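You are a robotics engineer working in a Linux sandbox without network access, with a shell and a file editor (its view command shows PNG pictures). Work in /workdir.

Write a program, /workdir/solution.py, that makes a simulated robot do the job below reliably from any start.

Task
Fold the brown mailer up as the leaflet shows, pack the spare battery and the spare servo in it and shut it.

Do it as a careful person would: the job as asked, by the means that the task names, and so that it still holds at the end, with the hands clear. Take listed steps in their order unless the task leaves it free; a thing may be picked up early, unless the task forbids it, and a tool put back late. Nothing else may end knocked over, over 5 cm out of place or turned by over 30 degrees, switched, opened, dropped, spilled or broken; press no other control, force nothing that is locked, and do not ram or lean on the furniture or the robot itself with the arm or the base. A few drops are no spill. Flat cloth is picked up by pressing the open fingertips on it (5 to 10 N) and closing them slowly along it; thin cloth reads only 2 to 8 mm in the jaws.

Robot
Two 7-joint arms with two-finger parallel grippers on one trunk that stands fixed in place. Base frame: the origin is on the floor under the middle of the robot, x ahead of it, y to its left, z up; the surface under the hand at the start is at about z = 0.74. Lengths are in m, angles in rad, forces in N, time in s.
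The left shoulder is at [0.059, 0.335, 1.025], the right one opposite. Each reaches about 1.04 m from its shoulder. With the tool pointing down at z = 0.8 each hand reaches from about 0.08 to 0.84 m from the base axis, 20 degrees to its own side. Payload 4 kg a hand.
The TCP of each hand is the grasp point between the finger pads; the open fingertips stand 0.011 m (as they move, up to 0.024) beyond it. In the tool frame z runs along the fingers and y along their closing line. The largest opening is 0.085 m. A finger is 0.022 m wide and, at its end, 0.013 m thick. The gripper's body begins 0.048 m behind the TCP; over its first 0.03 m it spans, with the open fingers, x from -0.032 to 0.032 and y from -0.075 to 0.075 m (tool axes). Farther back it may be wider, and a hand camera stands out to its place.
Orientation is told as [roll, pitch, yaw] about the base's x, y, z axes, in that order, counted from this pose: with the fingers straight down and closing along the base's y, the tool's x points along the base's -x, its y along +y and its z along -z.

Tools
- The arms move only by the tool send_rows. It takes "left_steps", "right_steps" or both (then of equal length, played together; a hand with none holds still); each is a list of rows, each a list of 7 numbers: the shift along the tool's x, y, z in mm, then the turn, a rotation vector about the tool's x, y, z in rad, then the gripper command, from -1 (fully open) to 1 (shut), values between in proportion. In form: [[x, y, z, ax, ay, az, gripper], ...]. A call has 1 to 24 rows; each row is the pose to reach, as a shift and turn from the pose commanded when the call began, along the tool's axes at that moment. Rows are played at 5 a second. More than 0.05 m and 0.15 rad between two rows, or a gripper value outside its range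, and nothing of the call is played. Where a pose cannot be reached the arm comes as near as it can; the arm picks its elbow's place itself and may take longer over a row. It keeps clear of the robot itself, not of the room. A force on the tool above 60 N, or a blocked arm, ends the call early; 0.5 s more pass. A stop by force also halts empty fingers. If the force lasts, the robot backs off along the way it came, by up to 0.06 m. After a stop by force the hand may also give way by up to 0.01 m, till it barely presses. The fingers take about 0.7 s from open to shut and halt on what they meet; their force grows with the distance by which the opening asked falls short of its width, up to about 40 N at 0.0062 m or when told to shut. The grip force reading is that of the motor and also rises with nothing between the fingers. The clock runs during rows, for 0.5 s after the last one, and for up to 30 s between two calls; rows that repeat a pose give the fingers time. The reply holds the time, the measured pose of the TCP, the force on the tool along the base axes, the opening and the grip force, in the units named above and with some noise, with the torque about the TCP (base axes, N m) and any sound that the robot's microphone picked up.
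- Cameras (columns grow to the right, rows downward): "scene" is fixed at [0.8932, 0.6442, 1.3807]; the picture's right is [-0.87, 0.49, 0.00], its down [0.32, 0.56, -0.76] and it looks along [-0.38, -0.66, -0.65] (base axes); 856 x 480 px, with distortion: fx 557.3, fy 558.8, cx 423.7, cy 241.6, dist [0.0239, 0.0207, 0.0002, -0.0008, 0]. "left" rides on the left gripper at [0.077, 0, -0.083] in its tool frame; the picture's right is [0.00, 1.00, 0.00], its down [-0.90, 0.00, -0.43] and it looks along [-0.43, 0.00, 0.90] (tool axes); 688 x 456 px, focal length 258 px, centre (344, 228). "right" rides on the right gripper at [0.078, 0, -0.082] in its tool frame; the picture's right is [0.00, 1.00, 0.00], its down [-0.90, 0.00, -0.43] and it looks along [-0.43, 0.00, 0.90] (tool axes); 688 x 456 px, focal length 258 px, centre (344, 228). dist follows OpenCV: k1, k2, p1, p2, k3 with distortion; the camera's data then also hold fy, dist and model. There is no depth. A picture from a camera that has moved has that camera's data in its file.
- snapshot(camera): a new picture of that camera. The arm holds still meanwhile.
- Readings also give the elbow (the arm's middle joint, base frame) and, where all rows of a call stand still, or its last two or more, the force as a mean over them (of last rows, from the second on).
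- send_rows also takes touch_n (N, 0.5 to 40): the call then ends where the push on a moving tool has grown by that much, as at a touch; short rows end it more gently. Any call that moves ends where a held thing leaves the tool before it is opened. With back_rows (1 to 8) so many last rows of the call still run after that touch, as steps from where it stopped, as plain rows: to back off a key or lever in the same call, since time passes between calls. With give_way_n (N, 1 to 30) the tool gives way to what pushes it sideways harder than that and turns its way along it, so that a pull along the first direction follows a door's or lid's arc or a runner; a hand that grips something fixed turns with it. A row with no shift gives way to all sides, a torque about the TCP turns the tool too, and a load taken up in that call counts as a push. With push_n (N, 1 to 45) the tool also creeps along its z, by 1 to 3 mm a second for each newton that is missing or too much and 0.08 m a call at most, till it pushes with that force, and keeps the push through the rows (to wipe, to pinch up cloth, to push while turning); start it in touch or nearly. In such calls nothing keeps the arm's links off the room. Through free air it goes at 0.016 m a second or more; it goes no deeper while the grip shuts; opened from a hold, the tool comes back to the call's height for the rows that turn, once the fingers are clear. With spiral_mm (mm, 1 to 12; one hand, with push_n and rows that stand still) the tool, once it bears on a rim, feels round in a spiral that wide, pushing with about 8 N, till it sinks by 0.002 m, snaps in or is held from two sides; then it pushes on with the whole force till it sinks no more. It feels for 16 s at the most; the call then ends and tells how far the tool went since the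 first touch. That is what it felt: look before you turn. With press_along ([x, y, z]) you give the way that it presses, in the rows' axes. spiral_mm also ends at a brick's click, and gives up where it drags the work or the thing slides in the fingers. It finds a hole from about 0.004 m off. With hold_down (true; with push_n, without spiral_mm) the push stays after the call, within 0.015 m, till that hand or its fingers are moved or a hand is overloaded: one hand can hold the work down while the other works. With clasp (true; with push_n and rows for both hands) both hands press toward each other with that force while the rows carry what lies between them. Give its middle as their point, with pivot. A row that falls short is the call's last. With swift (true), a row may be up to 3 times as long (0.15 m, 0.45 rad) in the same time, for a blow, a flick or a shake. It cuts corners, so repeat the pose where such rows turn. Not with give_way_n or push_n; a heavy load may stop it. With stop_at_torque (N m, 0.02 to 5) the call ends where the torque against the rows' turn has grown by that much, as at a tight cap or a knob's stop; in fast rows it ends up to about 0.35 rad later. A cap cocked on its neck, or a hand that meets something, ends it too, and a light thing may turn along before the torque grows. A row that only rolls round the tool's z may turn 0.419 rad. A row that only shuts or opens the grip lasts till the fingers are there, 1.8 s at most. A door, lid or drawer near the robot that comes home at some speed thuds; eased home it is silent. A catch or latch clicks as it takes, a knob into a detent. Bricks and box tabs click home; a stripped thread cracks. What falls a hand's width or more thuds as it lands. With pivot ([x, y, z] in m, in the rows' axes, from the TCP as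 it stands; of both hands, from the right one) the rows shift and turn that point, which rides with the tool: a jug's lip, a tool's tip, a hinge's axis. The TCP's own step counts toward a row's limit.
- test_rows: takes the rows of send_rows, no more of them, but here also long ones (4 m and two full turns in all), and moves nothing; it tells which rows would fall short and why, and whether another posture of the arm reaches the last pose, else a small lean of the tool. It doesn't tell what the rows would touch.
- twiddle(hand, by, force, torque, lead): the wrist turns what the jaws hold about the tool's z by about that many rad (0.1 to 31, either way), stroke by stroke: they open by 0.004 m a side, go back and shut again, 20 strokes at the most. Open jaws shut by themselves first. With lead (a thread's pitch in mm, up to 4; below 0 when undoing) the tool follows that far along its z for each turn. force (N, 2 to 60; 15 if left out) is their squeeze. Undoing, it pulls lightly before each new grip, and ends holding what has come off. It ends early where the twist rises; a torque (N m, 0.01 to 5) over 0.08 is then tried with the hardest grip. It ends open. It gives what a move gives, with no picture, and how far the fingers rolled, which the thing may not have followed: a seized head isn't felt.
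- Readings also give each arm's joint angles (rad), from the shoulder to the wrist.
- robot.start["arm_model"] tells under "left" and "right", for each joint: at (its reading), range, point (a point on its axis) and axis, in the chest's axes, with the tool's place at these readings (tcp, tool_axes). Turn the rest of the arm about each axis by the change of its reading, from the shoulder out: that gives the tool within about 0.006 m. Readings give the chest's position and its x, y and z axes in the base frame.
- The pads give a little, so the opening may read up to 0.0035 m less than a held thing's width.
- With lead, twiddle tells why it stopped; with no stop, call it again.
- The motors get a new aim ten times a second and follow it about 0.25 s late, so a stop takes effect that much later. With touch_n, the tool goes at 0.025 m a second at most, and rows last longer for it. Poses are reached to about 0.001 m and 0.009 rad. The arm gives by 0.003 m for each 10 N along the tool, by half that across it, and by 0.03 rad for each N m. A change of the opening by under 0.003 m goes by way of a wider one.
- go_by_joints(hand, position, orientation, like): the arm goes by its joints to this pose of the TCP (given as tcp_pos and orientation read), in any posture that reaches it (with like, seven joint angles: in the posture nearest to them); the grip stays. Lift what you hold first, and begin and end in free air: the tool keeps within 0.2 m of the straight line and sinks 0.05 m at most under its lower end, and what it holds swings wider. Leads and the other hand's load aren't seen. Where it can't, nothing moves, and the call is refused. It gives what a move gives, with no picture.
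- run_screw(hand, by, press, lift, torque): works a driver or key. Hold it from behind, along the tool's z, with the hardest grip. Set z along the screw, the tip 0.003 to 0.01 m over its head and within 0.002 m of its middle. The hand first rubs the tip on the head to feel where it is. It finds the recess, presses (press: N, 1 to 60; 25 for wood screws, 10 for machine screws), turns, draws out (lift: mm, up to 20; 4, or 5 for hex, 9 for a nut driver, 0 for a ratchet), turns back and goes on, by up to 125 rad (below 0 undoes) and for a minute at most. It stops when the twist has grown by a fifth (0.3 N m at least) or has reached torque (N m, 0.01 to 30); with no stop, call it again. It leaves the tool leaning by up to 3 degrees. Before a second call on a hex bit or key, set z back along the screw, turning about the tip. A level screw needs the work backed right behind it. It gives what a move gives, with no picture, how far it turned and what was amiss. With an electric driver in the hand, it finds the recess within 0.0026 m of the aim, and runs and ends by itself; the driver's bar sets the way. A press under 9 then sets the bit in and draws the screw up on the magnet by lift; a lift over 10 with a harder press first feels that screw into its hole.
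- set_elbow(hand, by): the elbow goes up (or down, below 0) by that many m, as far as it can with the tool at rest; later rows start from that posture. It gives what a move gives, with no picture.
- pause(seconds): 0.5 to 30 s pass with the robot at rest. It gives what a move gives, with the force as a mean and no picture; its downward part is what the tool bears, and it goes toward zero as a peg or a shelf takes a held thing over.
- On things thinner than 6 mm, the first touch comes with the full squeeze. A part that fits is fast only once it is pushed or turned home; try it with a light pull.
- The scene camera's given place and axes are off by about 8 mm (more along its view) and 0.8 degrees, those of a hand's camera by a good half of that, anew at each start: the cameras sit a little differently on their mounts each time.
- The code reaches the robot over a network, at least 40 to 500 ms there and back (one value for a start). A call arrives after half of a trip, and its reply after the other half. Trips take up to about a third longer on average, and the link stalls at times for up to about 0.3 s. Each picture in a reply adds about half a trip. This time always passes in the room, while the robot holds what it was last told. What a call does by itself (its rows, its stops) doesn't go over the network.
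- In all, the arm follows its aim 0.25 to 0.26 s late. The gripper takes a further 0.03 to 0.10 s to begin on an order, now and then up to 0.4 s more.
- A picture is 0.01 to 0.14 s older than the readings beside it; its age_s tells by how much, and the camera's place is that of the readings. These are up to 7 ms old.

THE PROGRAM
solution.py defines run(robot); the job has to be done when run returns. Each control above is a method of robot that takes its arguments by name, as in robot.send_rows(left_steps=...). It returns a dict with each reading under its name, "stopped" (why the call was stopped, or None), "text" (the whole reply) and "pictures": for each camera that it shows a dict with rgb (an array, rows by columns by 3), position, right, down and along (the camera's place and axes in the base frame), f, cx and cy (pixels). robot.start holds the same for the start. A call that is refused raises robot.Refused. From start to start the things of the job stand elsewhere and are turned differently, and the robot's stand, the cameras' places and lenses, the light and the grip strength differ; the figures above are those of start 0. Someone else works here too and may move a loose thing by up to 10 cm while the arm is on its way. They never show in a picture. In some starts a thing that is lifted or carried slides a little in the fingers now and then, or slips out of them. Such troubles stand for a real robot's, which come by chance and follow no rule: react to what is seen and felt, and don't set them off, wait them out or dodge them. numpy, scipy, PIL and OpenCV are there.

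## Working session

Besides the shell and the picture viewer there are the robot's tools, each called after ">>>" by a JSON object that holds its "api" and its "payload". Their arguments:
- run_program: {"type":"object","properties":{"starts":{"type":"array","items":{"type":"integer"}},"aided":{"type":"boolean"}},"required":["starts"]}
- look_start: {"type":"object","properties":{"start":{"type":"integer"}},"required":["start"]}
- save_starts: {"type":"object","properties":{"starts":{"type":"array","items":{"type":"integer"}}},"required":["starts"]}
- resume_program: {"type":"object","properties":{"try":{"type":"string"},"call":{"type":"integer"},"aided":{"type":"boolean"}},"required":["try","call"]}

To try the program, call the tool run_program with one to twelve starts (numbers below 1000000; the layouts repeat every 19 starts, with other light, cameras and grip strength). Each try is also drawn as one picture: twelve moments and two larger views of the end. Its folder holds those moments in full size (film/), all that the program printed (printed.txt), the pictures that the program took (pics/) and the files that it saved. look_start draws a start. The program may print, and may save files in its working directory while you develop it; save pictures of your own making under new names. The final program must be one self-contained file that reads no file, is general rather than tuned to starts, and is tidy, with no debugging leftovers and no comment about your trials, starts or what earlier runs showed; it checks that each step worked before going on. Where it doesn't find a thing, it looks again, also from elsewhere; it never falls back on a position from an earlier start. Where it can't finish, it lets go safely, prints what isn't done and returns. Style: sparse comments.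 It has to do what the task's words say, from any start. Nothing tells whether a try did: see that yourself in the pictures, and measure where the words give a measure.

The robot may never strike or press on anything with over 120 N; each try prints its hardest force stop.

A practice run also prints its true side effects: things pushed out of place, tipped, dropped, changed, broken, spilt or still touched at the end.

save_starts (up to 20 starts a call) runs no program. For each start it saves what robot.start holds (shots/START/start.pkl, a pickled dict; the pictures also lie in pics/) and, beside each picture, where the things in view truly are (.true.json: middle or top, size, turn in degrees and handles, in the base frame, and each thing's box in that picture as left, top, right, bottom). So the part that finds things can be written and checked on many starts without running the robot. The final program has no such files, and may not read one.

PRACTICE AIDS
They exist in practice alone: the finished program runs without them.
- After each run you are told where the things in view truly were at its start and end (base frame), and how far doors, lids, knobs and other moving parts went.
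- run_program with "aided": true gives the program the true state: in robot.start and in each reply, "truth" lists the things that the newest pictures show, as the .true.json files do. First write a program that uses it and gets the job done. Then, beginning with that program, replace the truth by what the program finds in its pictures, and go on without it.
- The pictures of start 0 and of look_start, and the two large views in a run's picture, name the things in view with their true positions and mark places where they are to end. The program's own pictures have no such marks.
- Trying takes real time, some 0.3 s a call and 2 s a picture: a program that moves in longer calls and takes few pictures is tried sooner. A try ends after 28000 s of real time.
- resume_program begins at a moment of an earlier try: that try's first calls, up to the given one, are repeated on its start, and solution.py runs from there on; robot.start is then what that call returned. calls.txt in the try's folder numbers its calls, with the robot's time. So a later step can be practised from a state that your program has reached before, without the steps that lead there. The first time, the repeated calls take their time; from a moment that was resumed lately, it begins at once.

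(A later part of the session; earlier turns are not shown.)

>>> {"api": "run_program", "payload": {"starts": [57,59,60,62,63,64,66,68,69,70,73,75], "aided": true}}

```text
start 57: the program ran to its end; ended at 980 s after 412 calls; force stops 0; side effects: none; picture: runs/067_start57/film.png
truly, at the start (base frame, m): brown mailer middle [0.591, 0.15, 0.741], turned -142.0 degrees; spare battery middle [0.586, -0.105, 0.748], turned 123.0 degrees; brown mailer inside top [0.593, 0.146, 0.743], turned -142.0 degrees; spare servo middle [0.492, -0.068, 0.749], turned 160.0 degrees; brown mailer front wall middle [0.547, 0.207, 0.741], turned to 0.0 degrees (shut 90.0, open 0.0); brown mailer right front ear middle [0.472, 0.148, 0.741], turned to -0.0 degrees (shut 90.0, open 0.0); brown mailer left front ear middle [0.623, 0.264, 0.741], turned to -0.0 degrees (shut 90.0, open 0.0); brown mailer right outer wall middle [0.508, 0.086, 0.741], turned to -0.0 degrees (shut 90.0, open 0.0); brown mailer right wall top middle [0.484, 0.067, 0.741], turned to -0.0 degrees (shut 90.0, open 0.0); brown mailer left outer wall middle [0.674, 0.214, 0.741], turned to -0.0 degrees (shut 90.0, open 0.0); brown mailer right inner wall middle [0.461, 0.05, 0.741], turned to -0.0 degrees (shut 90.0, open 0.0); brown mailer left wall top middle [0.698, 0.232, 0.741], turned to -0.0 degrees (shut 90.0, open 0.0); brown mailer back wall middle [0.636, 0.092, 0.741], turned to -0.0 degrees (shut 90.0, open 0.0); brown mailer left inner wall middle [0.721, 0.25, 0.741], turned to -0.0 degrees (shut 90.0, open 0.0); brown mailer right back ear middle [0.559, 0.035, 0.741], turned to 0.0 degrees (shut 90.0, open 0.0); red plug middle [0.446, -0.38, 0.746], turned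 -45.0 degrees
truly, at the end (base frame, m): brown mailer middle [0.444, 0.008, 0.741], turned -89.0 degrees; brown mailer inside top [0.448, 0.008, 0.743], turned -89.0 degrees; brown mailer left wall top middle [0.443, 0.083, 0.794], turned to 94.0 degrees (shut 90.0, open 0.0); brown mailer left front ear middle [0.414, 0.083, 0.768], turned to 89.3 degrees (shut 90.0, open 0.0); brown mailer left outer wall middle [0.443, 0.087, 0.768], turned to 89.5 degrees (shut 90.0, open 0.0); brown mailer left lid wing middle [0.444, 0.074, 0.773], turned to 94.7 degrees (shut 90.0, open 0.0); brown mailer left inner wall middle [0.443, 0.08, 0.768], turned to 85.2 degrees (shut 90.0, open 0.0); brown mailer lid middle [0.444, 0.008, 0.792], turned to 91.3 degrees (shut 90.0, open 0.0); brown mailer front wall middle [0.395, 0.007, 0.768], turned to 84.5 degrees (shut 90.0, open 0.0); brown mailer tuck flap middle [0.4, 0.008, 0.767], turned to 88.0 degrees (shut 90.0, open 0.0); brown mailer back wall middle [0.49, 0.009, 0.768], turned to 91.4 degrees (shut 90.0, open 0.0); brown mailer right wall top middle [0.445, -0.067, 0.794], turned to 93.7 degrees (shut 90.0, open 0.0); brown mailer right lid wing middle [0.446, -0.057, 0.774], turned to 96.4 degrees (shut 90.0, open 0.0); brown mailer right front ear middle [0.416, -0.067, 0.768], turned to 89.4 degrees (shut 90.0, open 0.0); brown mailer right inner wall middle [0.445, -0.063, 0.768], turned to 85.5 degrees (shut 90.0, open 0.0); brown mailer right outer wall middle [0.445, -0.07, 0.768], turned to 89.5 degrees (shut 90.0, open 0.0)
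truly, parts that move: brown mailer front wall turns from 90 (shut) to 0 (open) degrees: 0 at the start, 0 to 144.8 on the way, 84.5 at the end; brown mailer right front ear turns from 90 (shut) to 0 (open) degrees: -0 at the start, -24 to 164.8 on the way, 89.4 at the end; brown mailer left front ear turns from 90 (shut) to 0 (open) degrees: -0 at the start, -24 to 164.5 on the way, 89.3 at the end; brown mailer right outer wall turns from 90 (shut) to 0 (open) degrees: -0 at the start, -0.2 to 90.5 on the way, 89.5 at the end; brown mailer right wall top turns from 90 (shut) to 0 (open) degrees: -0 at the start, -0 to 98 on the way, 93.7 at the end; brown mailer left outer wall turns from 90 (shut) to 0 (open) degrees: -0 at the start, -4.3 to 90.7 on the way, 89.5 at the end; brown mailer right inner wall turns from 90 (shut) to 0 (open) degrees: -0 at the start, -0 to 109.3 on the way, 85.5 at the end; brown mailer left wall top turns from 90 (shut) to 0 (open) degrees: -0 at the start, -0.6 to 94.7 on the way, 94 at the end

start 59: the program ran to its end; ended at 823 s after 395 calls; force stops 0; side effects: none; picture: runs/067_start59/film.png
truly, at the start (base frame, m): brown mailer middle [0.291, 0.025, 0.741], turned -73.0 degrees; spare battery middle [0.325, -0.21, 0.748], turned -3.0 degrees; brown mailer inside top [0.295, 0.026, 0.743], turned -73.0 degrees; spare servo middle [0.483, -0.144, 0.749], turned -50.0 degrees; mailer leaflet middle [0.705, 0.079, 0.873], turned -75.0 degrees; brown mailer tuck flap middle [0.495, 0.085, 0.741], turned to -0.0 degrees (shut 90.0, open 0.0); red plug middle [0.584, -0.403, 0.746], turned 0.0 degrees; brown mailer left lid wing middle [0.406, 0.148, 0.741], turned to 0.0 degrees (shut 90.0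, open 0.0); brown mailer lid middle [0.43, 0.066, 0.741], turned to -0.0 degrees (shut 90.0, open 0.0); yellow plug middle [0.643, -0.401, 0.746], turned 0.0 degrees; brown mailer left back ear middle [0.333, 0.136, 0.741], turned to 0.0 degrees (shut 90.0, open 0.0); brown mailer right lid wing middle [0.454, -0.016, 0.741], turned to 0.0 degrees (shut 90.0, open 0.0); blue plug middle [0.703, -0.401, 0.746], turned 0.0 degrees; brown mailer back wall middle [0.362, 0.046, 0.741], turned to -0.0 degrees (shut 90.0, open 0.0); brown mailer right back ear middle [0.387, -0.046, 0.741], turned to 0.0 degrees (shut 90.0, open 0.0); brown mailer left outer wall middle [0.262, 0.125, 0.741], turned to -0.0 degrees (shut 90.0, open 0.0)
truly, at the end (base frame, m): brown mailer middle [0.438, 0.009, 0.741], turned -91.0 degrees; brown mailer right wall top middle [0.437, -0.066, 0.794], turned to 93.8 degrees (shut 90.0, open 0.0); brown mailer left wall top middle [0.439, 0.084, 0.794], turned to 93.9 degrees (shut 90.0, open 0.0); brown mailer right front ear middle [0.408, -0.066, 0.768], turned to 89.4 degrees (shut 90.0, open 0.0); brown mailer left front ear middle [0.41, 0.085, 0.768], turned to 89.4 degrees (shut 90.0, open 0.0); brown mailer right outer wall middle [0.437, -0.07, 0.768], turned to 89.5 degrees (shut 90.0, open 0.0); brown mailer left outer wall middle [0.439, 0.087, 0.768], turned to 89.5 degrees (shut 90.0, open 0.0); brown mailer right lid wing middle [0.438, -0.056, 0.773], turned to 96.5 degrees (shut 90.0, open 0.0); brown mailer right inner wall middle [0.437, -0.063, 0.768], turned to 85.4 degrees (shut 90.0, open 0.0); brown mailer left lid wing middle [0.441, 0.074, 0.773], turned to 96.4 degrees (shut 90.0, open 0.0); brown mailer left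 inner wall middle [0.439, 0.08, 0.768], turned to 85.3 degrees (shut 90.0, open 0.0); brown mailer lid middle [0.439, 0.009, 0.792], turned to 91.9 degrees (shut 90.0, open 0.0); brown mailer front wall middle [0.389, 0.01, 0.768], turned to 84.6 degrees (shut 90.0, open 0.0); brown mailer tuck flap middle [0.394, 0.01, 0.767], turned to 87.4 degrees (shut 90.0, open 0.0); brown mailer back wall middle [0.484, 0.008, 0.768], turned to 90.9 degrees (shut 90.0, open 0.0); mailer leaflet middle [0.705, 0.079, 0.873], turned -75.0 degrees
truly, parts that move: brown mailer tuck flap turns from 90 (shut) to 0 (open) degrees: -0 at the start, -33.9 to 103.6 on the way, 87.4 at the end; brown mailer left lid wing turns from 90 (shut) to 0 (open) degrees: 0 at the start, 0 to 163.4 on the way, 96.4 at the end; brown mailer lid turns from 90 (shut) to 0 (open) degrees: -0 at the start, -3.1 to 92 on the way, 91.9 at the end; brown mailer left back ear turns from 90 (shut) to 0 (open) degrees: 0 at the start, 0 to 159.4 on the way, 89.4 at the end; brown mailer right lid wing turns from 90 (shut) to 0 (open) degrees: 0 at the start, 0 to 163.2 on the way, 96.5 at the end; brown mailer back wall turns from 90 (shut) to 0 (open) degrees: -0 at the start, -0 to 133.9 on the way, 90.9 at the end; brown mailer right back ear turns from 90 (shut) to 0 (open) degrees: 0 at the start, 0 to 154.1 on the way, 89.4 at the end; brown mailer left outer wall turns from 90 (shut) to 0 (open) degrees: -0 at the start, -0.2 to 90.7 on the way, 89.5 at the end

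start 60: the program ran to its end; ended at 1031 s after 408 calls; force stops 0; side effects: none; picture: runs/067_start60/film.png
truly, at the start (base frame, m): brown mailer middle [0.369, 0.219, 0.741], turned -114.0 degrees; spare battery middle [0.471, 0.017, 0.748], turned -103.0 degrees; brown mailer inside top [0.372, 0.218, 0.743], turned -114.0 degrees; mailer leaflet middle [0.675, 0.264, 0.873], turned -71.0 degrees; brown mailer left inner wall middle [0.435, 0.369, 0.741], turned to -0.0 degrees (shut 90.0, open 0.0); brown mailer left wall top middle [0.423, 0.343, 0.741], turned to -0.0 degrees (shut 90.0, open 0.0); brown mailer left back ear middle [0.472, 0.277, 0.741], turned to 0.0 degrees (shut 90.0, open 0.0); brown mailer left outer wall middle [0.411, 0.315, 0.741], turned to -0.0 degrees (shut 90.0, open 0.0); brown mailer left lid wing middle [0.536, 0.239, 0.741], turned to 0.0 degrees (shut 90.0, open 0.0); brown mailer left front ear middle [0.342, 0.335, 0.741], turned to -0.0 degrees (shut 90.0, open 0.0); red plug middle [0.584, -0.303, 0.746], turned 0.0 degrees; brown mailer back wall middle [0.436, 0.19, 0.741], turned to -0.0 degrees (shut 90.0, open 0.0); yellow plug middle [0.643, -0.301, 0.746], turned 0.0 degrees; brown mailer lid middle [0.501, 0.161, 0.741], turned to -0.0 degrees (shut 90.0, open 0.0); brown mailer front wall middle [0.302, 0.249, 0.741], turned to 0.0 degrees (shut 90.0, open 0.0); plug-in relay middle [0.348, 0.618, 0.755], turned -97.0 degrees
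truly, at the end (base frame, m): brown mailer left wall top middle [0.456, 0.082, 0.794], turned to 93.9 degrees (shut 90.0, open 0.0); brown mailer right wall top middle [0.452, -0.068, 0.794], turned to 93.8 degrees (shut 90.0, open 0.0); brown mailer left front ear middle [0.427, 0.083, 0.768], turned to 89.3 degrees (shut 90.0, open 0.0); brown mailer right front ear middle [0.423, -0.068, 0.768], turned to 89.4 degrees (shut 90.0, open 0.0); brown mailer left outer wall middle [0.456, 0.085, 0.768], turned to 89.5 degrees (shut 90.0, open 0.0); brown mailer left lid wing middle [0.456, 0.072, 0.774], turned to 96.3 degrees (shut 90.0, open 0.0); brown mailer left inner wall middle [0.455, 0.078, 0.768], turned to 85.3 degrees (shut 90.0, open 0.0); brown mailer right outer wall middle [0.452, -0.072, 0.768], turned to 89.5 degrees (shut 90.0, open 0.0); brown mailer right lid wing middle [0.454, -0.058, 0.774], turned to 97.8 degrees (shut 90.0, open 0.0); brown mailer right inner wall middle [0.452, -0.064, 0.768], turned to 85.4 degrees (shut 90.0, open 0.0); brown mailer lid middle [0.454, 0.007, 0.792], turned to 91.4 degrees (shut 90.0, open 0.0); brown mailer front wall middle [0.405, 0.008, 0.768], turned to 84.6 degrees (shut 90.0, open 0.0); brown mailer tuck flap middle [0.41, 0.008, 0.767], turned to 88.0 degrees (shut 90.0, open 0.0); brown mailer back wall middle [0.5, 0.006, 0.768], turned to 91.4 degrees (shut 90.0, open 0.0); mailer leaflet middle [0.675, 0.264, 0.873], turned -71.0 degrees; red plug middle [0.584, -0.303, 0.746], turned 0.0 degrees
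truly, parts that move: brown mailer left inner wall turns from 90 (shut) to 0 (open) degrees: -0 at the start, -0 to 111 on the way, 85.3 at the end; brown mailer left wall top turns from 90 (shut) to 0 (open) degrees: -0 at the start, -0 to 94.7 on the way, 93.9 at the end; brown mailer left back ear turns from 90 (shut) to 0 (open) degrees: 0 at the start, 0 to 161.1 on the way, 89.4 at the end; brown mailer left outer wall turns from 90 (shut) to 0 (open) degrees: -0 at the start, -0.2 to 90.8 on the way, 89.5 at the end; brown mailer left lid wing turns from 90 (shut) to 0 (open) degrees: 0 at the start, 0 to 163 on the way, 96.3 at the end; brown mailer left front ear turns from 90 (shut) to 0 (open) degrees: -0 at the start, -27.9 to 164.9 on the way, 89.3 at the end; brown mailer back wall turns from 90 (shut) to 0 (open) degrees: -0 at the start, -0.1 to 133.4 on the way, 91.4 at the end; brown mailer lid turns from 90 (shut) to 0 (open) degrees: -0 at the start, -4 to 91.5 on the way, 91.4 at the end
the front wall: the battery was not gripped

start 62: the program ran to its end; ended at 986 s after 476 calls; force stops 0; side effects: mailer lid is still touched; mailer flap is still touched; picture: runs/067_start62/film.png
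truly, at the start (base frame, m): brown mailer middle [0.46, 0.119, 0.741], turned 46.0 degrees; spare battery middle [0.513, -0.066, 0.748], turned -126.0 degrees; brown mailer inside top [0.457, 0.122, 0.743], turned 46.0 degrees; spare servo middle [0.374, -0.11, 0.749], turned -179.0 degrees; brown mailer right back ear middle [0.475, 0.237, 0.741], turned to 0.0 degrees (shut 90.0, open 0.0); brown mailer right outer wall middle [0.533, 0.194, 0.741], turned to -0.0 degrees (shut 90.0, open 0.0); brown mailer right wall top middle [0.554, 0.216, 0.741], turned to -0.0 degrees (shut 90.0, open 0.0); brown mailer right inner wall middle [0.574, 0.236, 0.741], turned to -0.0 degrees (shut 90.0, open 0.0); brown mailer right lid wing middle [0.416, 0.281, 0.741], turned to 0.0 degrees (shut 90.0, open 0.0); brown mailer back wall middle [0.407, 0.17, 0.741], turned to -0.0 degrees (shut 90.0, open 0.0); brown mailer right front ear middle [0.577, 0.137, 0.741], turned to -0.0 degrees (shut 90.0, open 0.0); brown mailer lid middle [0.356, 0.22, 0.741], turned to -0.0 degrees (shut 90.0, open 0.0); brown mailer front wall middle [0.512, 0.068, 0.741], turned to 0.0 degrees (shut 90.0, open 0.0); brown mailer tuck flap middle [0.308, 0.267, 0.741], turned to -0.0 degrees (shut 90.0, open 0.0); brown mailer left back ear middle [0.342, 0.101, 0.741], turned to 0.0 degrees (shut 90.0, open 0.0); brown mailer left front ear middle [0.445, 0.001, 0.741], turned to -0.0 degrees (shut 90.0, open 0.0)
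truly, at the end (base frame, m): brown mailer middle [0.451, 0.003, 0.741], turned -86.0 degrees; spare battery middle [0.461, 0.028, 0.751], turned 3.0 degrees; brown mailer inside top [0.455, 0.003, 0.743], turned -86.0 degrees; spare servo middle [0.464, -0.023, 0.752], turned -87.0 degrees; brown mailer tuck flap middle [0.423, 0.001, 0.815], turned to 131.1 degrees (shut 90.0, open 0.0); brown mailer lid middle [0.457, 0.003, 0.816], turned to 60.7 degrees (shut 90.0, open 0.0); brown mailer right lid wing middle [0.453, -0.063, 0.799], turned to 94.8 degrees (shut 90.0, open 0.0); brown mailer right wall top middle [0.456, -0.072, 0.794], turned to 93.8 degrees (shut 90.0, open 0.0); brown mailer front wall middle [0.404, 0.0, 0.768], turned to 89.2 degrees (shut 90.0, open 0.0); brown mailer right inner wall middle [0.456, -0.068, 0.768], turned to 85.4 degrees (shut 90.0, open 0.0); brown mailer left lid wing middle [0.444, 0.067, 0.799], turned to 98.1 degrees (shut 90.0, open 0.0); brown mailer left wall top middle [0.446, 0.078, 0.794], turned to 93.7 degrees (shut 90.0, open 0.0); brown mailer back wall middle [0.497, 0.006, 0.768], turned to 90.9 degrees (shut 90.0, open 0.0); brown mailer left outer wall middle [0.446, 0.081, 0.768], turned to 89.5 degrees (shut 90.0, open 0.0); brown mailer left inner wall middle [0.446, 0.074, 0.768], turned to 85.5 degrees (shut 90.0, open 0.0); mailer leaflet middle [0.825, 0.106, 0.873], turned -87.0 degrees
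truly, parts that move: brown mailer right back ear turns from 90 (shut) to 0 (open) degrees: 0 at the start, 0 to 157.5 on the way, 89.4 at the end; brown mailer right outer wall turns from 90 (shut) to 0 (open) degrees: -0 at the start, -2.5 to 90.5 on the way, 89.5 at the end; brown mailer right wall top turns from 90 (shut) to 0 (open) degrees: -0 at the start, -0.5 to 98.3 on the way, 93.8 at the end; brown mailer right inner wall turns from 90 (shut) to 0 (open) degrees: -0 at the start, -0 to 104.4 on the way, 85.4 at the end; brown mailer right lid wing turns from 90 (shut) to 0 (open) degrees: 0 at the start, 0 to 161.3 on the way, 94.8 at the end; brown mailer back wall turns from 90 (shut) to 0 (open) degrees: -0 at the start, -0.1 to 133.3 on the way, 90.9 at the end; brown mailer right front ear turns from 90 (shut) to 0 (open) degrees: -0 at the start, -20.6 to 162.6 on the way, 89.4 at the end; brown mailer lid turns from 90 (shut) to 0 (open) degrees: -0 at the start, -2.1 to 65 on the way, 60.7 at the end
shutting the lid: the right hand was stopped (out of reach)
shutting the lid: the right hand was stopped (out of reach)
shutting the lid: the right hand was stopped (out of reach)
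shutting the lid: the right hand was stopped (out of reach)

start 63: the program ran to its end; ended at 841 s after 406 calls; force stops 0; side effects: none; picture: runs/067_start63/film.png
truly, at the start (base frame, m): brown mailer middle [0.426, 0.158, 0.741], turned -62.0 degrees; spare battery middle [0.36, -0.058, 0.748], turned 124.0 degrees; brown mailer inside top [0.429, 0.16, 0.743], turned -62.0 degrees; spare servo middle [0.626, -0.129, 0.749], turned -160.0 degrees; brown mailer lid middle [0.553, 0.227, 0.741], turned to -0.0 degrees (shut 90.0, open 0.0); brown mailer left lid wing middle [0.512, 0.302, 0.741], turned to 0.0 degrees (shut 90.0, open 0.0); brown mailer back wall middle [0.49, 0.193, 0.741], turned to -0.0 degrees (shut 90.0, open 0.0); brown mailer left back ear middle [0.444, 0.276, 0.741], turned to 0.0 degrees (shut 90.0, open 0.0); brown mailer tuck flap middle [0.612, 0.259, 0.741], turned to -0.0 degrees (shut 90.0, open 0.0); brown mailer right lid wing middle [0.594, 0.151, 0.741], turned to 0.0 degrees (shut 90.0, open 0.0); brown mailer right back ear middle [0.533, 0.109, 0.741], turned to 0.0 degrees (shut 90.0, open 0.0); brown mailer left outer wall middle [0.376, 0.251, 0.741], turned to -0.0 degrees (shut 90.0, open 0.0); brown mailer left wall top middle [0.362, 0.277, 0.741], turned to -0.0 degrees (shut 90.0, open 0.0); brown mailer left inner wall middle [0.348, 0.303, 0.741], turned to -0.0 degrees (shut 90.0, open 0.0); brown mailer right outer wall middle [0.475, 0.066, 0.741], turned to -0.0 degrees (shut 90.0, open 0.0); brown mailer front wall middle [0.362, 0.124, 0.741], turned to 0.0 degrees (shut 90.0, open 0.0)
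truly, at the end (base frame, m): brown mailer middle [0.44, 0.008, 0.741], turned -90.0 degrees; brown mailer inside top [0.444, 0.008, 0.743], turned -90.0 degrees; brown mailer left wall top middle [0.44, 0.083, 0.794], turned to 94.0 degrees (shut 90.0, open 0.0); brown mailer left front ear middle [0.411, 0.083, 0.768], turned to 89.3 degrees (shut 90.0, open 0.0); brown mailer left outer wall middle [0.44, 0.086, 0.768], turned to 89.5 degrees (shut 90.0, open 0.0); brown mailer left lid wing middle [0.441, 0.073, 0.774], turned to 96.3 degrees (shut 90.0, open 0.0); brown mailer left inner wall middle [0.44, 0.079, 0.768], turned to 85.2 degrees (shut 90.0, open 0.0); brown mailer lid middle [0.44, 0.008, 0.792], turned to 91.4 degrees (shut 90.0, open 0.0); brown mailer front wall middle [0.391, 0.008, 0.768], turned to 84.5 degrees (shut 90.0, open 0.0); brown mailer tuck flap middle [0.396, 0.008, 0.767], turned to 88.0 degrees (shut 90.0, open 0.0); brown mailer back wall middle [0.486, 0.008, 0.768], turned to 91.4 degrees (shut 90.0, open 0.0); brown mailer right wall top middle [0.44, -0.067, 0.794], turned to 93.7 degrees (shut 90.0, open 0.0); brown mailer right lid wing middle [0.442, -0.058, 0.773], turned to 94.7 degrees (shut 90.0, open 0.0); brown mailer right front ear middle [0.411, -0.067, 0.768], turned to 89.4 degrees (shut 90.0, open 0.0); brown mailer right inner wall middle [0.44, -0.064, 0.768], turned to 85.5 degrees (shut 90.0, open 0.0); brown mailer right outer wall middle [0.44, -0.071, 0.768], turned to 89.5 degrees (shut 90.0, open 0.0)
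truly, parts that move: brown mailer lid turns from 90 (shut) to 0 (open) degrees: -0 at the start, -3.8 to 91.5 on the way, 91.4 at the end; brown mailer left lid wing turns from 90 (shut) to 0 (open) degrees: 0 at the start, 0 to 163.2 on the way, 96.3 at the end; brown mailer back wall turns from 90 (shut) to 0 (open) degrees: -0 at the start, -0.1 to 133.8 on the way, 91.4 at the end; brown mailer left back ear turns from 90 (shut) to 0 (open) degrees: 0 at the start, -0.1 to 159.2 on the way, 89.4 at the end; brown mailer tuck flap turns from 90 (shut) to 0 (open) degrees: -0 at the start, -33.7 to 101.7 on the way, 88 at the end; brown mailer right lid wing turns from 90 (shut) to 0 (open) degrees: 0 at the start, 0 to 160.8 on the way, 94.7 at the end; brown mailer right back ear turns from 90 (shut) to 0 (open) degrees: 0 at the start, 0 to 156.2 on the way, 89.4 at the end; brown mailer left outer wall turns from 90 (shut) to 0 (open) degrees: -0 at the start, -0.2 to 90.8 on the way, 89.5 at the end
packing the servo: the servo slipped out

start 64: the program ran to its end; ended at 1047 s after 417 calls; force stops 0; side effects: none; picture: runs/067_start64/film.png
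truly, at the start (base frame, m): brown mailer middle [0.375, 0.136, 0.741], turned -69.0 degrees; spare battery middle [0.322, -0.161, 0.748], turned -138.0 degrees; brown mailer inside top [0.379, 0.137, 0.743], turned -69.0 degrees; spare servo middle [0.356, -0.077, 0.749], turned 158.0 degrees; brown mailer left lid wing middle [0.48, 0.267, 0.741], turned to 0.0 degrees (shut 90.0, open 0.0); brown mailer tuck flap middle [0.574, 0.211, 0.741], turned to -0.0 degrees (shut 90.0, open 0.0); brown mailer left back ear middle [0.409, 0.25, 0.741], turned to 0.0 degrees (shut 90.0, open 0.0); brown mailer lid middle [0.511, 0.187, 0.741], turned to -0.0 degrees (shut 90.0, open 0.0); brown mailer back wall middle [0.444, 0.162, 0.741], turned to -0.0 degrees (shut 90.0, open 0.0); brown mailer left wall top middle [0.328, 0.262, 0.741], turned to -0.0 degrees (shut 90.0, open 0.0); brown mailer right inner wall middle [0.433, -0.018, 0.741], turned to -0.0 degrees (shut 90.0, open 0.0); brown mailer left inner wall middle [0.318, 0.289, 0.741], turned to -0.0 degrees (shut 90.0, open 0.0); brown mailer left outer wall middle [0.338, 0.234, 0.741], turned to -0.0 degrees (shut 90.0, open 0.0); brown mailer right wall top middle [0.423, 0.01, 0.741], turned to -0.0 degrees (shut 90.0, open 0.0); plug-in relay middle [0.398, 0.568, 0.755], turned -97.0 degrees; brown mailer right lid wing middle [0.541, 0.106, 0.741], turned to 0.0 degrees (shut 90.0, open 0.0)
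truly, at the end (base frame, m): brown mailer middle [0.446, 0.007, 0.741], turned -89.0 degrees; brown mailer inside top [0.45, 0.007, 0.743], turned -89.0 degrees; brown mailer left wall top middle [0.445, 0.082, 0.794], turned to 93.9 degrees (shut 90.0, open 0.0); brown mailer left front ear middle [0.416, 0.082, 0.768], turned to 89.4 degrees (shut 90.0, open 0.0); brown mailer left outer wall middle [0.445, 0.086, 0.768], turned to 89.5 degrees (shut 90.0, open 0.0); brown mailer left lid wing middle [0.447, 0.072, 0.774], turned to 96.5 degrees (shut 90.0, open 0.0); brown mailer left inner wall middle [0.445, 0.078, 0.768], turned to 85.3 degrees (shut 90.0, open 0.0); brown mailer lid middle [0.446, 0.007, 0.792], turned to 91.4 degrees (shut 90.0, open 0.0); brown mailer front wall middle [0.397, 0.006, 0.768], turned to 84.6 degrees (shut 90.0, open 0.0); brown mailer tuck flap middle [0.402, 0.007, 0.767], turned to 88.0 degrees (shut 90.0, open 0.0); brown mailer back wall middle [0.492, 0.007, 0.768], turned to 91.4 degrees (shut 90.0, open 0.0); brown mailer right wall top middle [0.447, -0.068, 0.794], turned to 93.8 degrees (shut 90.0, open 0.0); brown mailer right lid wing middle [0.448, -0.058, 0.774], turned to 96.2 degrees (shut 90.0, open 0.0); brown mailer right front ear middle [0.418, -0.068, 0.768], turned to 89.4 degrees (shut 90.0, open 0.0); brown mailer right inner wall middle [0.447, -0.064, 0.768], turned to 85.5 degrees (shut 90.0, open 0.0); brown mailer right outer wall middle [0.447, -0.072, 0.768], turned to 89.5 degrees (shut 90.0, open 0.0)
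truly, parts that move: brown mailer left lid wing turns from 90 (shut) to 0 (open) degrees: 0 at the start, 0 to 163.5 on the way, 96.5 at the end; brown mailer tuck flap turns from 90 (shut) to 0 (open) degrees: -0 at the start, -33 to 101 on the way, 88 at the end; brown mailer left back ear turns from 90 (shut) to 0 (open) degrees: 0 at the start, -0.5 to 159.1 on the way, 89.4 at the end; brown mailer lid turns from 90 (shut) to 0 (open) degrees: -0 at the start, -1.2 to 91.5 on the way, 91.4 at the end; brown mailer back wall turns from 90 (shut) to 0 (open) degrees: -0 at the start, -0.1 to 133.1 on the way, 91.4 at the end; brown mailer left wall top turns from 90 (shut) to 0 (open) degrees: -0 at the start, -0 to 94.8 on the way, 93.9 at the end; brown mailer right inner wall turns from 90 (shut) to 0 (open) degrees: -0 at the start, -0 to 109.7 on the way, 85.5 at the end; brown mailer left inner wall turns from 90 (shut) to 0 (open) degrees: -0 at the start, -0 to 111.1 on the way, 85.3 at the end
the front wall: the battery was not gripped

start 66: the program ran to its end; ended at 1083 s after 459 calls; force stops 0; side effects: none; picture: runs/067_start66/film.png
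truly, at the start (base frame, m): brown mailer middle [0.612, 0.101, 0.741], turned 156.0 degrees; spare battery middle [0.411, -0.047, 0.748], turned 98.0 degrees; brown mailer inside top [0.61, 0.097, 0.743], turned 156.0 degrees; spare servo middle [0.389, -0.161, 0.749], turned 123.0 degrees; brown mailer right inner wall middle [0.463, 0.168, 0.741], turned to -0.0 degrees (shut 90.0, open 0.0); brown mailer right front ear middle [0.555, 0.205, 0.741], turned to -0.0 degrees (shut 90.0, open 0.0); brown mailer right wall top middle [0.489, 0.156, 0.741], turned to -0.0 degrees (shut 90.0, open 0.0); brown mailer tuck flap middle [0.525, -0.093, 0.741], turned to -0.0 degrees (shut 90.0, open 0.0); brown mailer right outer wall middle [0.516, 0.144, 0.741], turned to -0.0 degrees (shut 90.0, open 0.0); red plug middle [0.446, -0.38, 0.746], turned -45.0 degrees; brown mailer lid middle [0.553, -0.031, 0.741], turned to -0.0 degrees (shut 90.0, open 0.0); brown mailer left lid wing middle [0.631, -0.067, 0.741], turned to 0.0 degrees (shut 90.0, open 0.0); brown mailer right back ear middle [0.496, 0.074, 0.741], turned to 0.0 degrees (shut 90.0, open 0.0); brown mailer front wall middle [0.642, 0.167, 0.741], turned to 0.0 degrees (shut 90.0, open 0.0); brown mailer right lid wing middle [0.474, 0.004, 0.741], turned to 0.0 degrees (shut 90.0, open 0.0); yellow plug middle [0.489, -0.42, 0.746], turned -45.0 degrees
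truly, at the end (base frame, m): brown mailer middle [0.44, 0.011, 0.741], turned -89.0 degrees; brown mailer left wall top middle [0.439, 0.086, 0.794], turned to 92.5 degrees (shut 90.0, open 0.0); brown mailer right wall top middle [0.441, -0.064, 0.794], turned to 93.7 degrees (shut 90.0, open 0.0); brown mailer left front ear middle [0.41, 0.086, 0.768], turned to 89.5 degrees (shut 90.0, open 0.0); brown mailer right front ear middle [0.412, -0.065, 0.768], turned to 89.3 degrees (shut 90.0, open 0.0); brown mailer left outer wall middle [0.439, 0.089, 0.768], turned to 89.5 degrees (shut 90.0, open 0.0); brown mailer right outer wall middle [0.441, -0.068, 0.768], turned to 89.5 degrees (shut 90.0, open 0.0); brown mailer left lid wing middle [0.441, 0.076, 0.774], turned to 95.9 degrees (shut 90.0, open 0.0); brown mailer left inner wall middle [0.44, 0.082, 0.769], turned to 86.8 degrees (shut 90.0, open 0.0); brown mailer right lid wing middle [0.442, -0.054, 0.773], turned to 95.7 degrees (shut 90.0, open 0.0); brown mailer right inner wall middle [0.441, -0.06, 0.768], turned to 85.5 degrees (shut 90.0, open 0.0); brown mailer lid middle [0.441, 0.011, 0.792], turned to 91.4 degrees (shut 90.0, open 0.0); brown mailer front wall middle [0.391, 0.01, 0.768], turned to 84.1 degrees (shut 90.0, open 0.0); brown mailer tuck flap middle [0.396, 0.01, 0.767], turned to 88.0 degrees (shut 90.0, open 0.0); brown mailer back wall middle [0.486, 0.011, 0.768], turned to 91.4 degrees (shut 90.0, open 0.0); red plug middle [0.446, -0.38, 0.746], turned -45.0 degrees
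truly, parts that move: brown mailer right inner wall turns from 90 (shut) to 0 (open) degrees: -0 at the start, -0 to 110.4 on the way, 85.5 at the end; brown mailer right front ear turns from 90 (shut) to 0 (open) degrees: -0 at the start, -13.4 to 165 on the way, 89.3 at the end; brown mailer right wall top turns from 90 (shut) to 0 (open) degrees: -0 at the start, -0 to 98.1 on the way, 93.7 at the end; brown mailer tuck flap turns from 90 (shut) to 0 (open) degrees: -0 at the start, -33.6 to 101.6 on the way, 88 at the end; brown mailer right outer wall turns from 90 (shut) to 0 (open) degrees: -0 at the start, -0.2 to 90.5 on the way, 89.5 at the end; brown mailer lid turns from 90 (shut) to 0 (open) degrees: -0 at the start, -3.7 to 91.5 on the way, 91.4 at the end; brown mailer left lid wing turns from 90 (shut) to 0 (open) degrees: 0 at the start, 0 to 163.2 on the way, 95.9 at the end; brown mailer right back ear turns from 90 (shut) to 0 (open) degrees: 0 at the start, 0 to 153 on the way, 89.4 at the end
the front wall: a finger came down on the battery
the front wall: the battery slipped out

start 68: the program ran to its end; ended at 938 s after 398 calls; force stops 0; side effects: none; picture: runs/067_start68/film.png
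truly, at the start (base frame, m): brown mailer middle [0.448, 0.18, 0.741], turned -113.0 degrees; spare battery middle [0.478, -0.064, 0.748], turned -105.0 degrees; brown mailer inside top [0.451, 0.179, 0.743], turned -113.0 degrees; spare servo middle [0.477, -0.156, 0.749], turned 72.0 degrees; brown mailer left inner wall middle [0.512, 0.331, 0.741], turned to -0.0 degrees (shut 90.0, open 0.0); brown mailer left wall top middle [0.501, 0.304, 0.741], turned to -0.0 degrees (shut 90.0, open 0.0); brown mailer left outer wall middle [0.489, 0.277, 0.741], turned to -0.0 degrees (shut 90.0, open 0.0); brown mailer left back ear middle [0.551, 0.239, 0.741], turned to 0.0 degrees (shut 90.0, open 0.0); brown mailer left front ear middle [0.419, 0.295, 0.741], turned to -0.0 degrees (shut 90.0, open 0.0); brown mailer right lid wing middle [0.547, 0.044, 0.741], turned to 0.0 degrees (shut 90.0, open 0.0); brown mailer left lid wing middle [0.614, 0.203, 0.741], turned to 0.0 degrees (shut 90.0, open 0.0); plug-in relay middle [0.448, 0.568, 0.755], turned -97.0 degrees; brown mailer right back ear middle [0.476, 0.065, 0.741], turned to 0.0 degrees (shut 90.0, open 0.0); brown mailer right inner wall middle [0.384, 0.029, 0.741], turned to -0.0 degrees (shut 90.0, open 0.0); brown mailer right wall top middle [0.395, 0.056, 0.741], turned to -0.0 degrees (shut 90.0, open 0.0); brown mailer back wall middle [0.515, 0.151, 0.741], turned to -0.0 degrees (shut 90.0, open 0.0)
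truly, at the end (base frame, m): brown mailer middle [0.446, 0.008, 0.741], turned -90.0 degrees; brown mailer left wall top middle [0.446, 0.083, 0.794], turned to 93.9 degrees (shut 90.0, open 0.0); brown mailer right wall top middle [0.446, -0.067, 0.794], turned to 93.9 degrees (shut 90.0, open 0.0); brown mailer right front ear middle [0.416, -0.067, 0.768], turned to 89.4 degrees (shut 90.0, open 0.0); brown mailer left front ear middle [0.417, 0.083, 0.768], turned to 89.4 degrees (shut 90.0, open 0.0); brown mailer left outer wall middle [0.446, 0.087, 0.768], turned to 89.5 degrees (shut 90.0, open 0.0); brown mailer right outer wall middle [0.446, -0.07, 0.768], turned to 89.5 degrees (shut 90.0, open 0.0); brown mailer left lid wing middle [0.447, 0.073, 0.773], turned to 95.1 degrees (shut 90.0, open 0.0); brown mailer right lid wing middle [0.447, -0.057, 0.773], turned to 94.4 degrees (shut 90.0, open 0.0); brown mailer left inner wall middle [0.446, 0.08, 0.768], turned to 85.3 degrees (shut 90.0, open 0.0); brown mailer right inner wall middle [0.446, -0.063, 0.768], turned to 85.4 degrees (shut 90.0, open 0.0); brown mailer lid middle [0.446, 0.008, 0.792], turned to 91.4 degrees (shut 90.0, open 0.0); brown mailer front wall middle [0.397, 0.008, 0.768], turned to 84.6 degrees (shut 90.0, open 0.0); brown mailer tuck flap middle [0.402, 0.008, 0.767], turned to 88.0 degrees (shut 90.0, open 0.0); brown mailer back wall middle [0.491, 0.008, 0.768], turned to 91.4 degrees (shut 90.0, open 0.0); red plug middle [0.684, -0.353, 0.746], turned 0.0 degrees
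truly, parts that move: brown mailer left inner wall turns from 90 (shut) to 0 (open) degrees: -0 at the start, -0 to 110.4 on the way, 85.3 at the end; brown mailer left wall top turns from 90 (shut) to 0 (open) degrees: -0 at the start, -0 to 94.8 on the way, 93.9 at the end; brown mailer left outer wall turns from 90 (shut) to 0 (open) degrees: -0 at the start, -0 to 90.6 on the way, 89.5 at the end; brown mailer left back ear turns from 90 (shut) to 0 (open) degrees: 0 at the start, -0.1 to 158.5 on the way, 89.4 at the end; brown mailer left front ear turns from 90 (shut) to 0 (open) degrees: -0 at the start, -23.9 to 162.6 on the way, 89.4 at the end; brown mailer right lid wing turns from 90 (shut) to 0 (open) degrees: 0 at the start, 0 to 163.1 on the way, 94.4 at the end; brown mailer left lid wing turns from 90 (shut) to 0 (open) degrees: 0 at the start, 0 to 165.4 on the way, 95.1 at the end; brown mailer right back ear turns from 90 (shut) to 0 (open) degrees: 0 at the start, 0 to 156.4 on the way, 89.4 at the end

start 69: the program ran to its end; ended at 867 s after 404 calls; force stops 0; side effects: none; picture: runs/067_start69/film.png
truly, at the start (base frame, m): brown mailer middle [0.492, 0.153, 0.741], turned -64.0 degrees; spare battery middle [0.541, -0.124, 0.748], turned -129.0 degrees; brown mailer inside top [0.496, 0.155, 0.743], turned -64.0 degrees; spare servo middle [0.386, -0.077, 0.749], turned -43.0 degrees; brown mailer right inner wall middle [0.565, 0.007, 0.741], turned to -0.0 degrees (shut 90.0, open 0.0); brown mailer right wall top middle [0.552, 0.033, 0.741], turned to -0.0 degrees (shut 90.0, open 0.0); brown mailer right front ear middle [0.47, 0.037, 0.741], turned to -0.0 degrees (shut 90.0, open 0.0);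 brown mailer right outer wall middle [0.539, 0.059, 0.741], turned to -0.0 degrees (shut 90.0, open 0.0); brown mailer left outer wall middle [0.445, 0.247, 0.741], turned to -0.0 degrees (shut 90.0, open 0.0); brown mailer left back ear middle [0.514, 0.27, 0.741], turned to 0.0 degrees (shut 90.0, open 0.0); brown mailer left wall top middle [0.432, 0.274, 0.741], turned to -0.0 degrees (shut 90.0, open 0.0); brown mailer left inner wall middle [0.419, 0.3, 0.741], turned to -0.0 degrees (shut 90.0, open 0.0); brown mailer left front ear middle [0.386, 0.206, 0.741], turned to -0.0 degrees (shut 90.0, open 0.0); brown mailer back wall middle [0.558, 0.186, 0.741], turned to -0.0 degrees (shut 90.0, open 0.0); brown mailer left lid wing middle [0.583, 0.295, 0.741], turned to 0.0 degrees (shut 90.0, open 0.0); brown mailer right back ear middle [0.598, 0.1, 0.741], turned to 0.0 degrees (shut 90.0, open 0.0)
truly, at the end (base frame, m): brown mailer middle [0.451, 0.009, 0.741], turned -90.0 degrees; brown mailer left wall top middle [0.452, 0.084, 0.794], turned to 94.0 degrees (shut 90.0, open 0.0); brown mailer right wall top middle [0.451, -0.067, 0.794], turned to 93.7 degrees (shut 90.0, open 0.0); brown mailer right front ear middle [0.422, -0.066, 0.768], turned to 89.4 degrees (shut 90.0, open 0.0); brown mailer left front ear middle [0.423, 0.084, 0.768], turned to 89.5 degrees (shut 90.0, open 0.0); brown mailer left outer wall middle [0.452, 0.087, 0.768], turned to 89.5 degrees (shut 90.0, open 0.0); brown mailer right outer wall middle [0.451, -0.07, 0.768], turned to 89.5 degrees (shut 90.0, open 0.0); brown mailer left lid wing middle [0.453, 0.073, 0.774], turned to 97.2 degrees (shut 90.0, open 0.0); brown mailer left inner wall middle [0.452, 0.08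, 0.768], turned to 85.2 degrees (shut 90.0, open 0.0); brown mailer right lid wing middle [0.452, -0.056, 0.773], turned to 96.1 degrees (shut 90.0, open 0.0); brown mailer right inner wall middle [0.451, -0.063, 0.768], turned to 85.6 degrees (shut 90.0, open 0.0); brown mailer lid middle [0.451, 0.009, 0.792], turned to 91.4 degrees (shut 90.0, open 0.0); brown mailer front wall middle [0.402, 0.009, 0.768], turned to 84.6 degrees (shut 90.0, open 0.0); brown mailer tuck flap middle [0.407, 0.009, 0.767], turned to 88.0 degrees (shut 90.0, open 0.0); brown mailer back wall middle [0.497, 0.008, 0.768], turned to 91.4 degrees (shut 90.0, open 0.0); red plug middle [0.684, -0.353, 0.746], turned 0.0 degrees
truly, parts that move: brown mailer right inner wall turns from 90 (shut) to 0 (open) degrees: -0 at the start, -0 to 110.2 on the way, 85.6 at the end; brown mailer right wall top turns from 90 (shut) to 0 (open) degrees: -0 at the start, -0.4 to 98.5 on the way, 93.7 at the end; brown mailer right front ear turns from 90 (shut) to 0 (open) degrees: -0 at the start, -24.4 to 163.8 on the way, 89.4 at the end; brown mailer right outer wall turns from 90 (shut) to 0 (open) degrees: -0 at the start, -2.4 to 90.6 on the way, 89.5 at the end; brown mailer left outer wall turns from 90 (shut) to 0 (open) degrees: -0 at the start, -0.2 to 90.6 on the way, 89.5 at the end; brown mailer left back ear turns from 90 (shut) to 0 (open) degrees: 0 at the start, -0.1 to 158.3 on the way, 89.4 at the end; brown mailer left wall top turns from 90 (shut) to 0 (open) degrees: -0 at the start, -0 to 94.8 on the way, 94 at the end; brown mailer left inner wall turns from 90 (shut) to 0 (open) degrees: -0 at the start, -0 to 110.4 on the way, 85.2 at the end
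packing the servo: the servo was not gripped

start 70: the program ran to its end; ended at 949 s after 397 calls; force stops 0; side effects: none; picture: runs/067_start70/film.png
truly, at the start (base frame, m): brown mailer middle [0.354, 0.158, 0.741], turned -79.0 degrees; spare battery middle [0.413, -0.128, 0.748], turned 61.0 degrees; brown mailer inside top [0.358, 0.159, 0.743], turned -79.0 degrees; spare servo middle [0.312, -0.148, 0.749], turned -131.0 degrees; brown mailer left lid wing middle [0.481, 0.269, 0.741], turned to 0.0 degrees (shut 90.0, open 0.0); brown mailer lid middle [0.497, 0.184, 0.741], turned to -0.0 degrees (shut 90.0, open 0.0); brown mailer tuck flap middle [0.563, 0.197, 0.741], turned to -0.0 degrees (shut 90.0, open 0.0); brown mailer left back ear middle [0.407, 0.264, 0.741], turned to 0.0 degrees (shut 90.0, open 0.0); brown mailer back wall middle [0.426, 0.171, 0.741], turned to -0.0 degrees (shut 90.0, open 0.0); mailer leaflet middle [0.708, 0.226, 0.873], turned -77.0 degrees; brown mailer right lid wing middle [0.512, 0.1, 0.741], turned to 0.0 degrees (shut 90.0, open 0.0); brown mailer left outer wall middle [0.335, 0.261, 0.741], turned to -0.0 degrees (shut 90.0, open 0.0); brown mailer right back ear middle [0.442, 0.078, 0.741], turned to 0.0 degrees (shut 90.0, open 0.0); brown mailer left wall top middle [0.33, 0.291, 0.741], turned to -0.0 degrees (shut 90.0, open 0.0); brown mailer right inner wall middle [0.384, -0.003, 0.741], turned to -0.0 degrees (shut 90.0, open 0.0); brown mailer left inner wall middle [0.324, 0.319, 0.741], turned to -0.0 degrees (shut 90.0, open 0.0)
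truly, at the end (base frame, m): brown mailer middle [0.449, 0.008, 0.741], turned -91.0 degrees; brown mailer left wall top middle [0.45, 0.083, 0.794], turned to 94.0 degrees (shut 90.0, open 0.0); brown mailer right wall top middle [0.447, -0.068, 0.794], turned to 93.6 degrees (shut 90.0, open 0.0); brown mailer left front ear middle [0.421, 0.083, 0.768], turned to 89.5 degrees (shut 90.0, open 0.0); brown mailer right front ear middle [0.418, -0.067, 0.768], turned to 89.4 degrees (shut 90.0, open 0.0); brown mailer left outer wall middle [0.45, 0.086, 0.768], turned to 89.5 degrees (shut 90.0, open 0.0); brown mailer left lid wing middle [0.451, 0.073, 0.774], turned to 96.0 degrees (shut 90.0, open 0.0); brown mailer left inner wall middle [0.45, 0.079, 0.768], turned to 85.2 degrees (shut 90.0, open 0.0); brown mailer right outer wall middle [0.447, -0.071, 0.768], turned to 89.5 degrees (shut 90.0, open 0.0); brown mailer right lid wing middle [0.449, -0.058, 0.773], turned to 93.8 degrees (shut 90.0, open 0.0); brown mailer right inner wall middle [0.447, -0.064, 0.768], turned to 85.6 degrees (shut 90.0, open 0.0); brown mailer lid middle [0.449, 0.008, 0.792], turned to 91.4 degrees (shut 90.0, open 0.0); brown mailer front wall middle [0.4, 0.009, 0.768], turned to 84.7 degrees (shut 90.0, open 0.0); brown mailer tuck flap middle [0.405, 0.009, 0.767], turned to 88.0 degrees (shut 90.0, open 0.0); brown mailer back wall middle [0.495, 0.007, 0.768], turned to 91.4 degrees (shut 90.0, open 0.0); red plug middle [0.584, -0.353, 0.746], turned 0.0 degrees
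truly, parts that move: brown mailer left lid wing turns from 90 (shut) to 0 (open) degrees: 0 at the start, 0 to 162.5 on the way, 96 at the end; brown mailer lid turns from 90 (shut) to 0 (open) degrees: -0 at the start, -3.9 to 91.5 on the way, 91.4 at the end; brown mailer tuck flap turns from 90 (shut) to 0 (open) degrees: -0 at the start, -33.2 to 101.3 on the way, 88 at the end; brown mailer left back ear turns from 90 (shut) to 0 (open) degrees: 0 at the start, 0 to 159.6 on the way, 89.4 at the end; brown mailer back wall turns from 90 (shut) to 0 (open) degrees: -0 at the start, -0 to 133.6 on the way, 91.4 at the end; brown mailer right lid wing turns from 90 (shut) to 0 (open) degrees: 0 at the start, 0 to 159 on the way, 93.8 at the end; brown mailer left outer wall turns from 90 (shut) to 0 (open) degrees: -0 at the start, -0.2 to 90.8 on the way, 89.5 at the end; brown mailer right back ear turns from 90 (shut) to 0 (open) degrees: 0 at the start, 0 to 154.3 on the way, 89.4 at the end

start 73: the program ran to its end; ended at 920 s after 395 calls; force stops 0; side effects: none; picture: runs/067_start73/film.png
truly, at the start (base frame, m): brown mailer middle [0.46, 0.121, 0.741], turned -97.0 degrees; spare battery middle [0.61, -0.096, 0.748], turned -108.0 degrees; brown mailer inside top [0.464, 0.121, 0.743], turned -97.0 degrees; spare servo middle [0.468, -0.167, 0.749], turned -28.0 degrees; brown mailer left outer wall middle [0.473, 0.226, 0.741], turned to -0.0 degrees (shut 90.0, open 0.0); brown mailer left wall top middle [0.477, 0.255, 0.741], turned to -0.0 degrees (shut 90.0, open 0.0); brown mailer left back ear middle [0.543, 0.206, 0.741], turned to 0.0 degrees (shut 90.0, open 0.0); brown mailer left inner wall middle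 [0.481, 0.284, 0.741], turned to -0.0 degrees (shut 90.0, open 0.0); brown mailer left front ear middle [0.401, 0.225, 0.741], turned to -0.0 degrees (shut 90.0, open 0.0); brown mailer back wall middle [0.532, 0.112, 0.741], turned to -0.0 degrees (shut 90.0, open 0.0); brown mailer left lid wing middle [0.614, 0.188, 0.741], turned to 0.0 degrees (shut 90.0, open 0.0); brown mailer front wall middle [0.388, 0.131, 0.741], turned to 0.0 degrees (shut 90.0, open 0.0); brown mailer lid middle [0.603, 0.103, 0.741], turned to -0.0 degrees (shut 90.0, open 0.0); brown mailer right back ear middle [0.518, 0.018, 0.741], turned to 0.0 degrees (shut 90.0, open 0.0); brown mailer right outer wall middle [0.446, 0.017, 0.741], turned to -0.0 degrees (shut 90.0, open 0.0); brown mailer tuck flap middle [0.67, 0.094, 0.741], turned to -0.0 degrees (shut 90.0, open 0.0)
truly, at the end (base frame, m): brown mailer left wall top middle [0.447, 0.086, 0.794], turned to 93.9 degrees (shut 90.0, open 0.0); brown mailer right wall top middle [0.441, -0.064, 0.794], turned to 93.7 degrees (shut 90.0, open 0.0); brown mailer left front ear middle [0.418, 0.087, 0.768], turned to 89.4 degrees (shut 90.0, open 0.0); brown mailer right front ear middle [0.412, -0.063, 0.768], turned to 89.4 degrees (shut 90.0, open 0.0); brown mailer left outer wall middle [0.447, 0.089, 0.768], turned to 89.5 degrees (shut 90.0, open 0.0); brown mailer right outer wall middle [0.441, -0.068, 0.768], turned to 89.5 degrees (shut 90.0, open 0.0); brown mailer left lid wing middle [0.448, 0.076, 0.774], turned to 96.2 degrees (shut 90.0, open 0.0); brown mailer left inner wall middle [0.447, 0.082, 0.768], turned to 85.3 degrees (shut 90.0, open 0.0); brown mailer right lid wing middle [0.443, -0.055, 0.773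], turned to 94.0 degrees (shut 90.0, open 0.0); brown mailer right inner wall middle [0.442, -0.061, 0.768], turned to 85.5 degrees (shut 90.0, open 0.0); brown mailer lid middle [0.444, 0.011, 0.792], turned to 91.4 degrees (shut 90.0, open 0.0); brown mailer front wall middle [0.395, 0.013, 0.768], turned to 84.5 degrees (shut 90.0, open 0.0); brown mailer tuck flap middle [0.4, 0.013, 0.767], turned to 88.0 degrees (shut 90.0, open 0.0); brown mailer back wall middle [0.49, 0.009, 0.768], turned to 91.4 degrees (shut 90.0, open 0.0); push-on knob middle [0.378, 0.567, 0.748], turned -94.0 degrees; plug-in relay middle [0.448, 0.568, 0.755], turned -97.0 degrees
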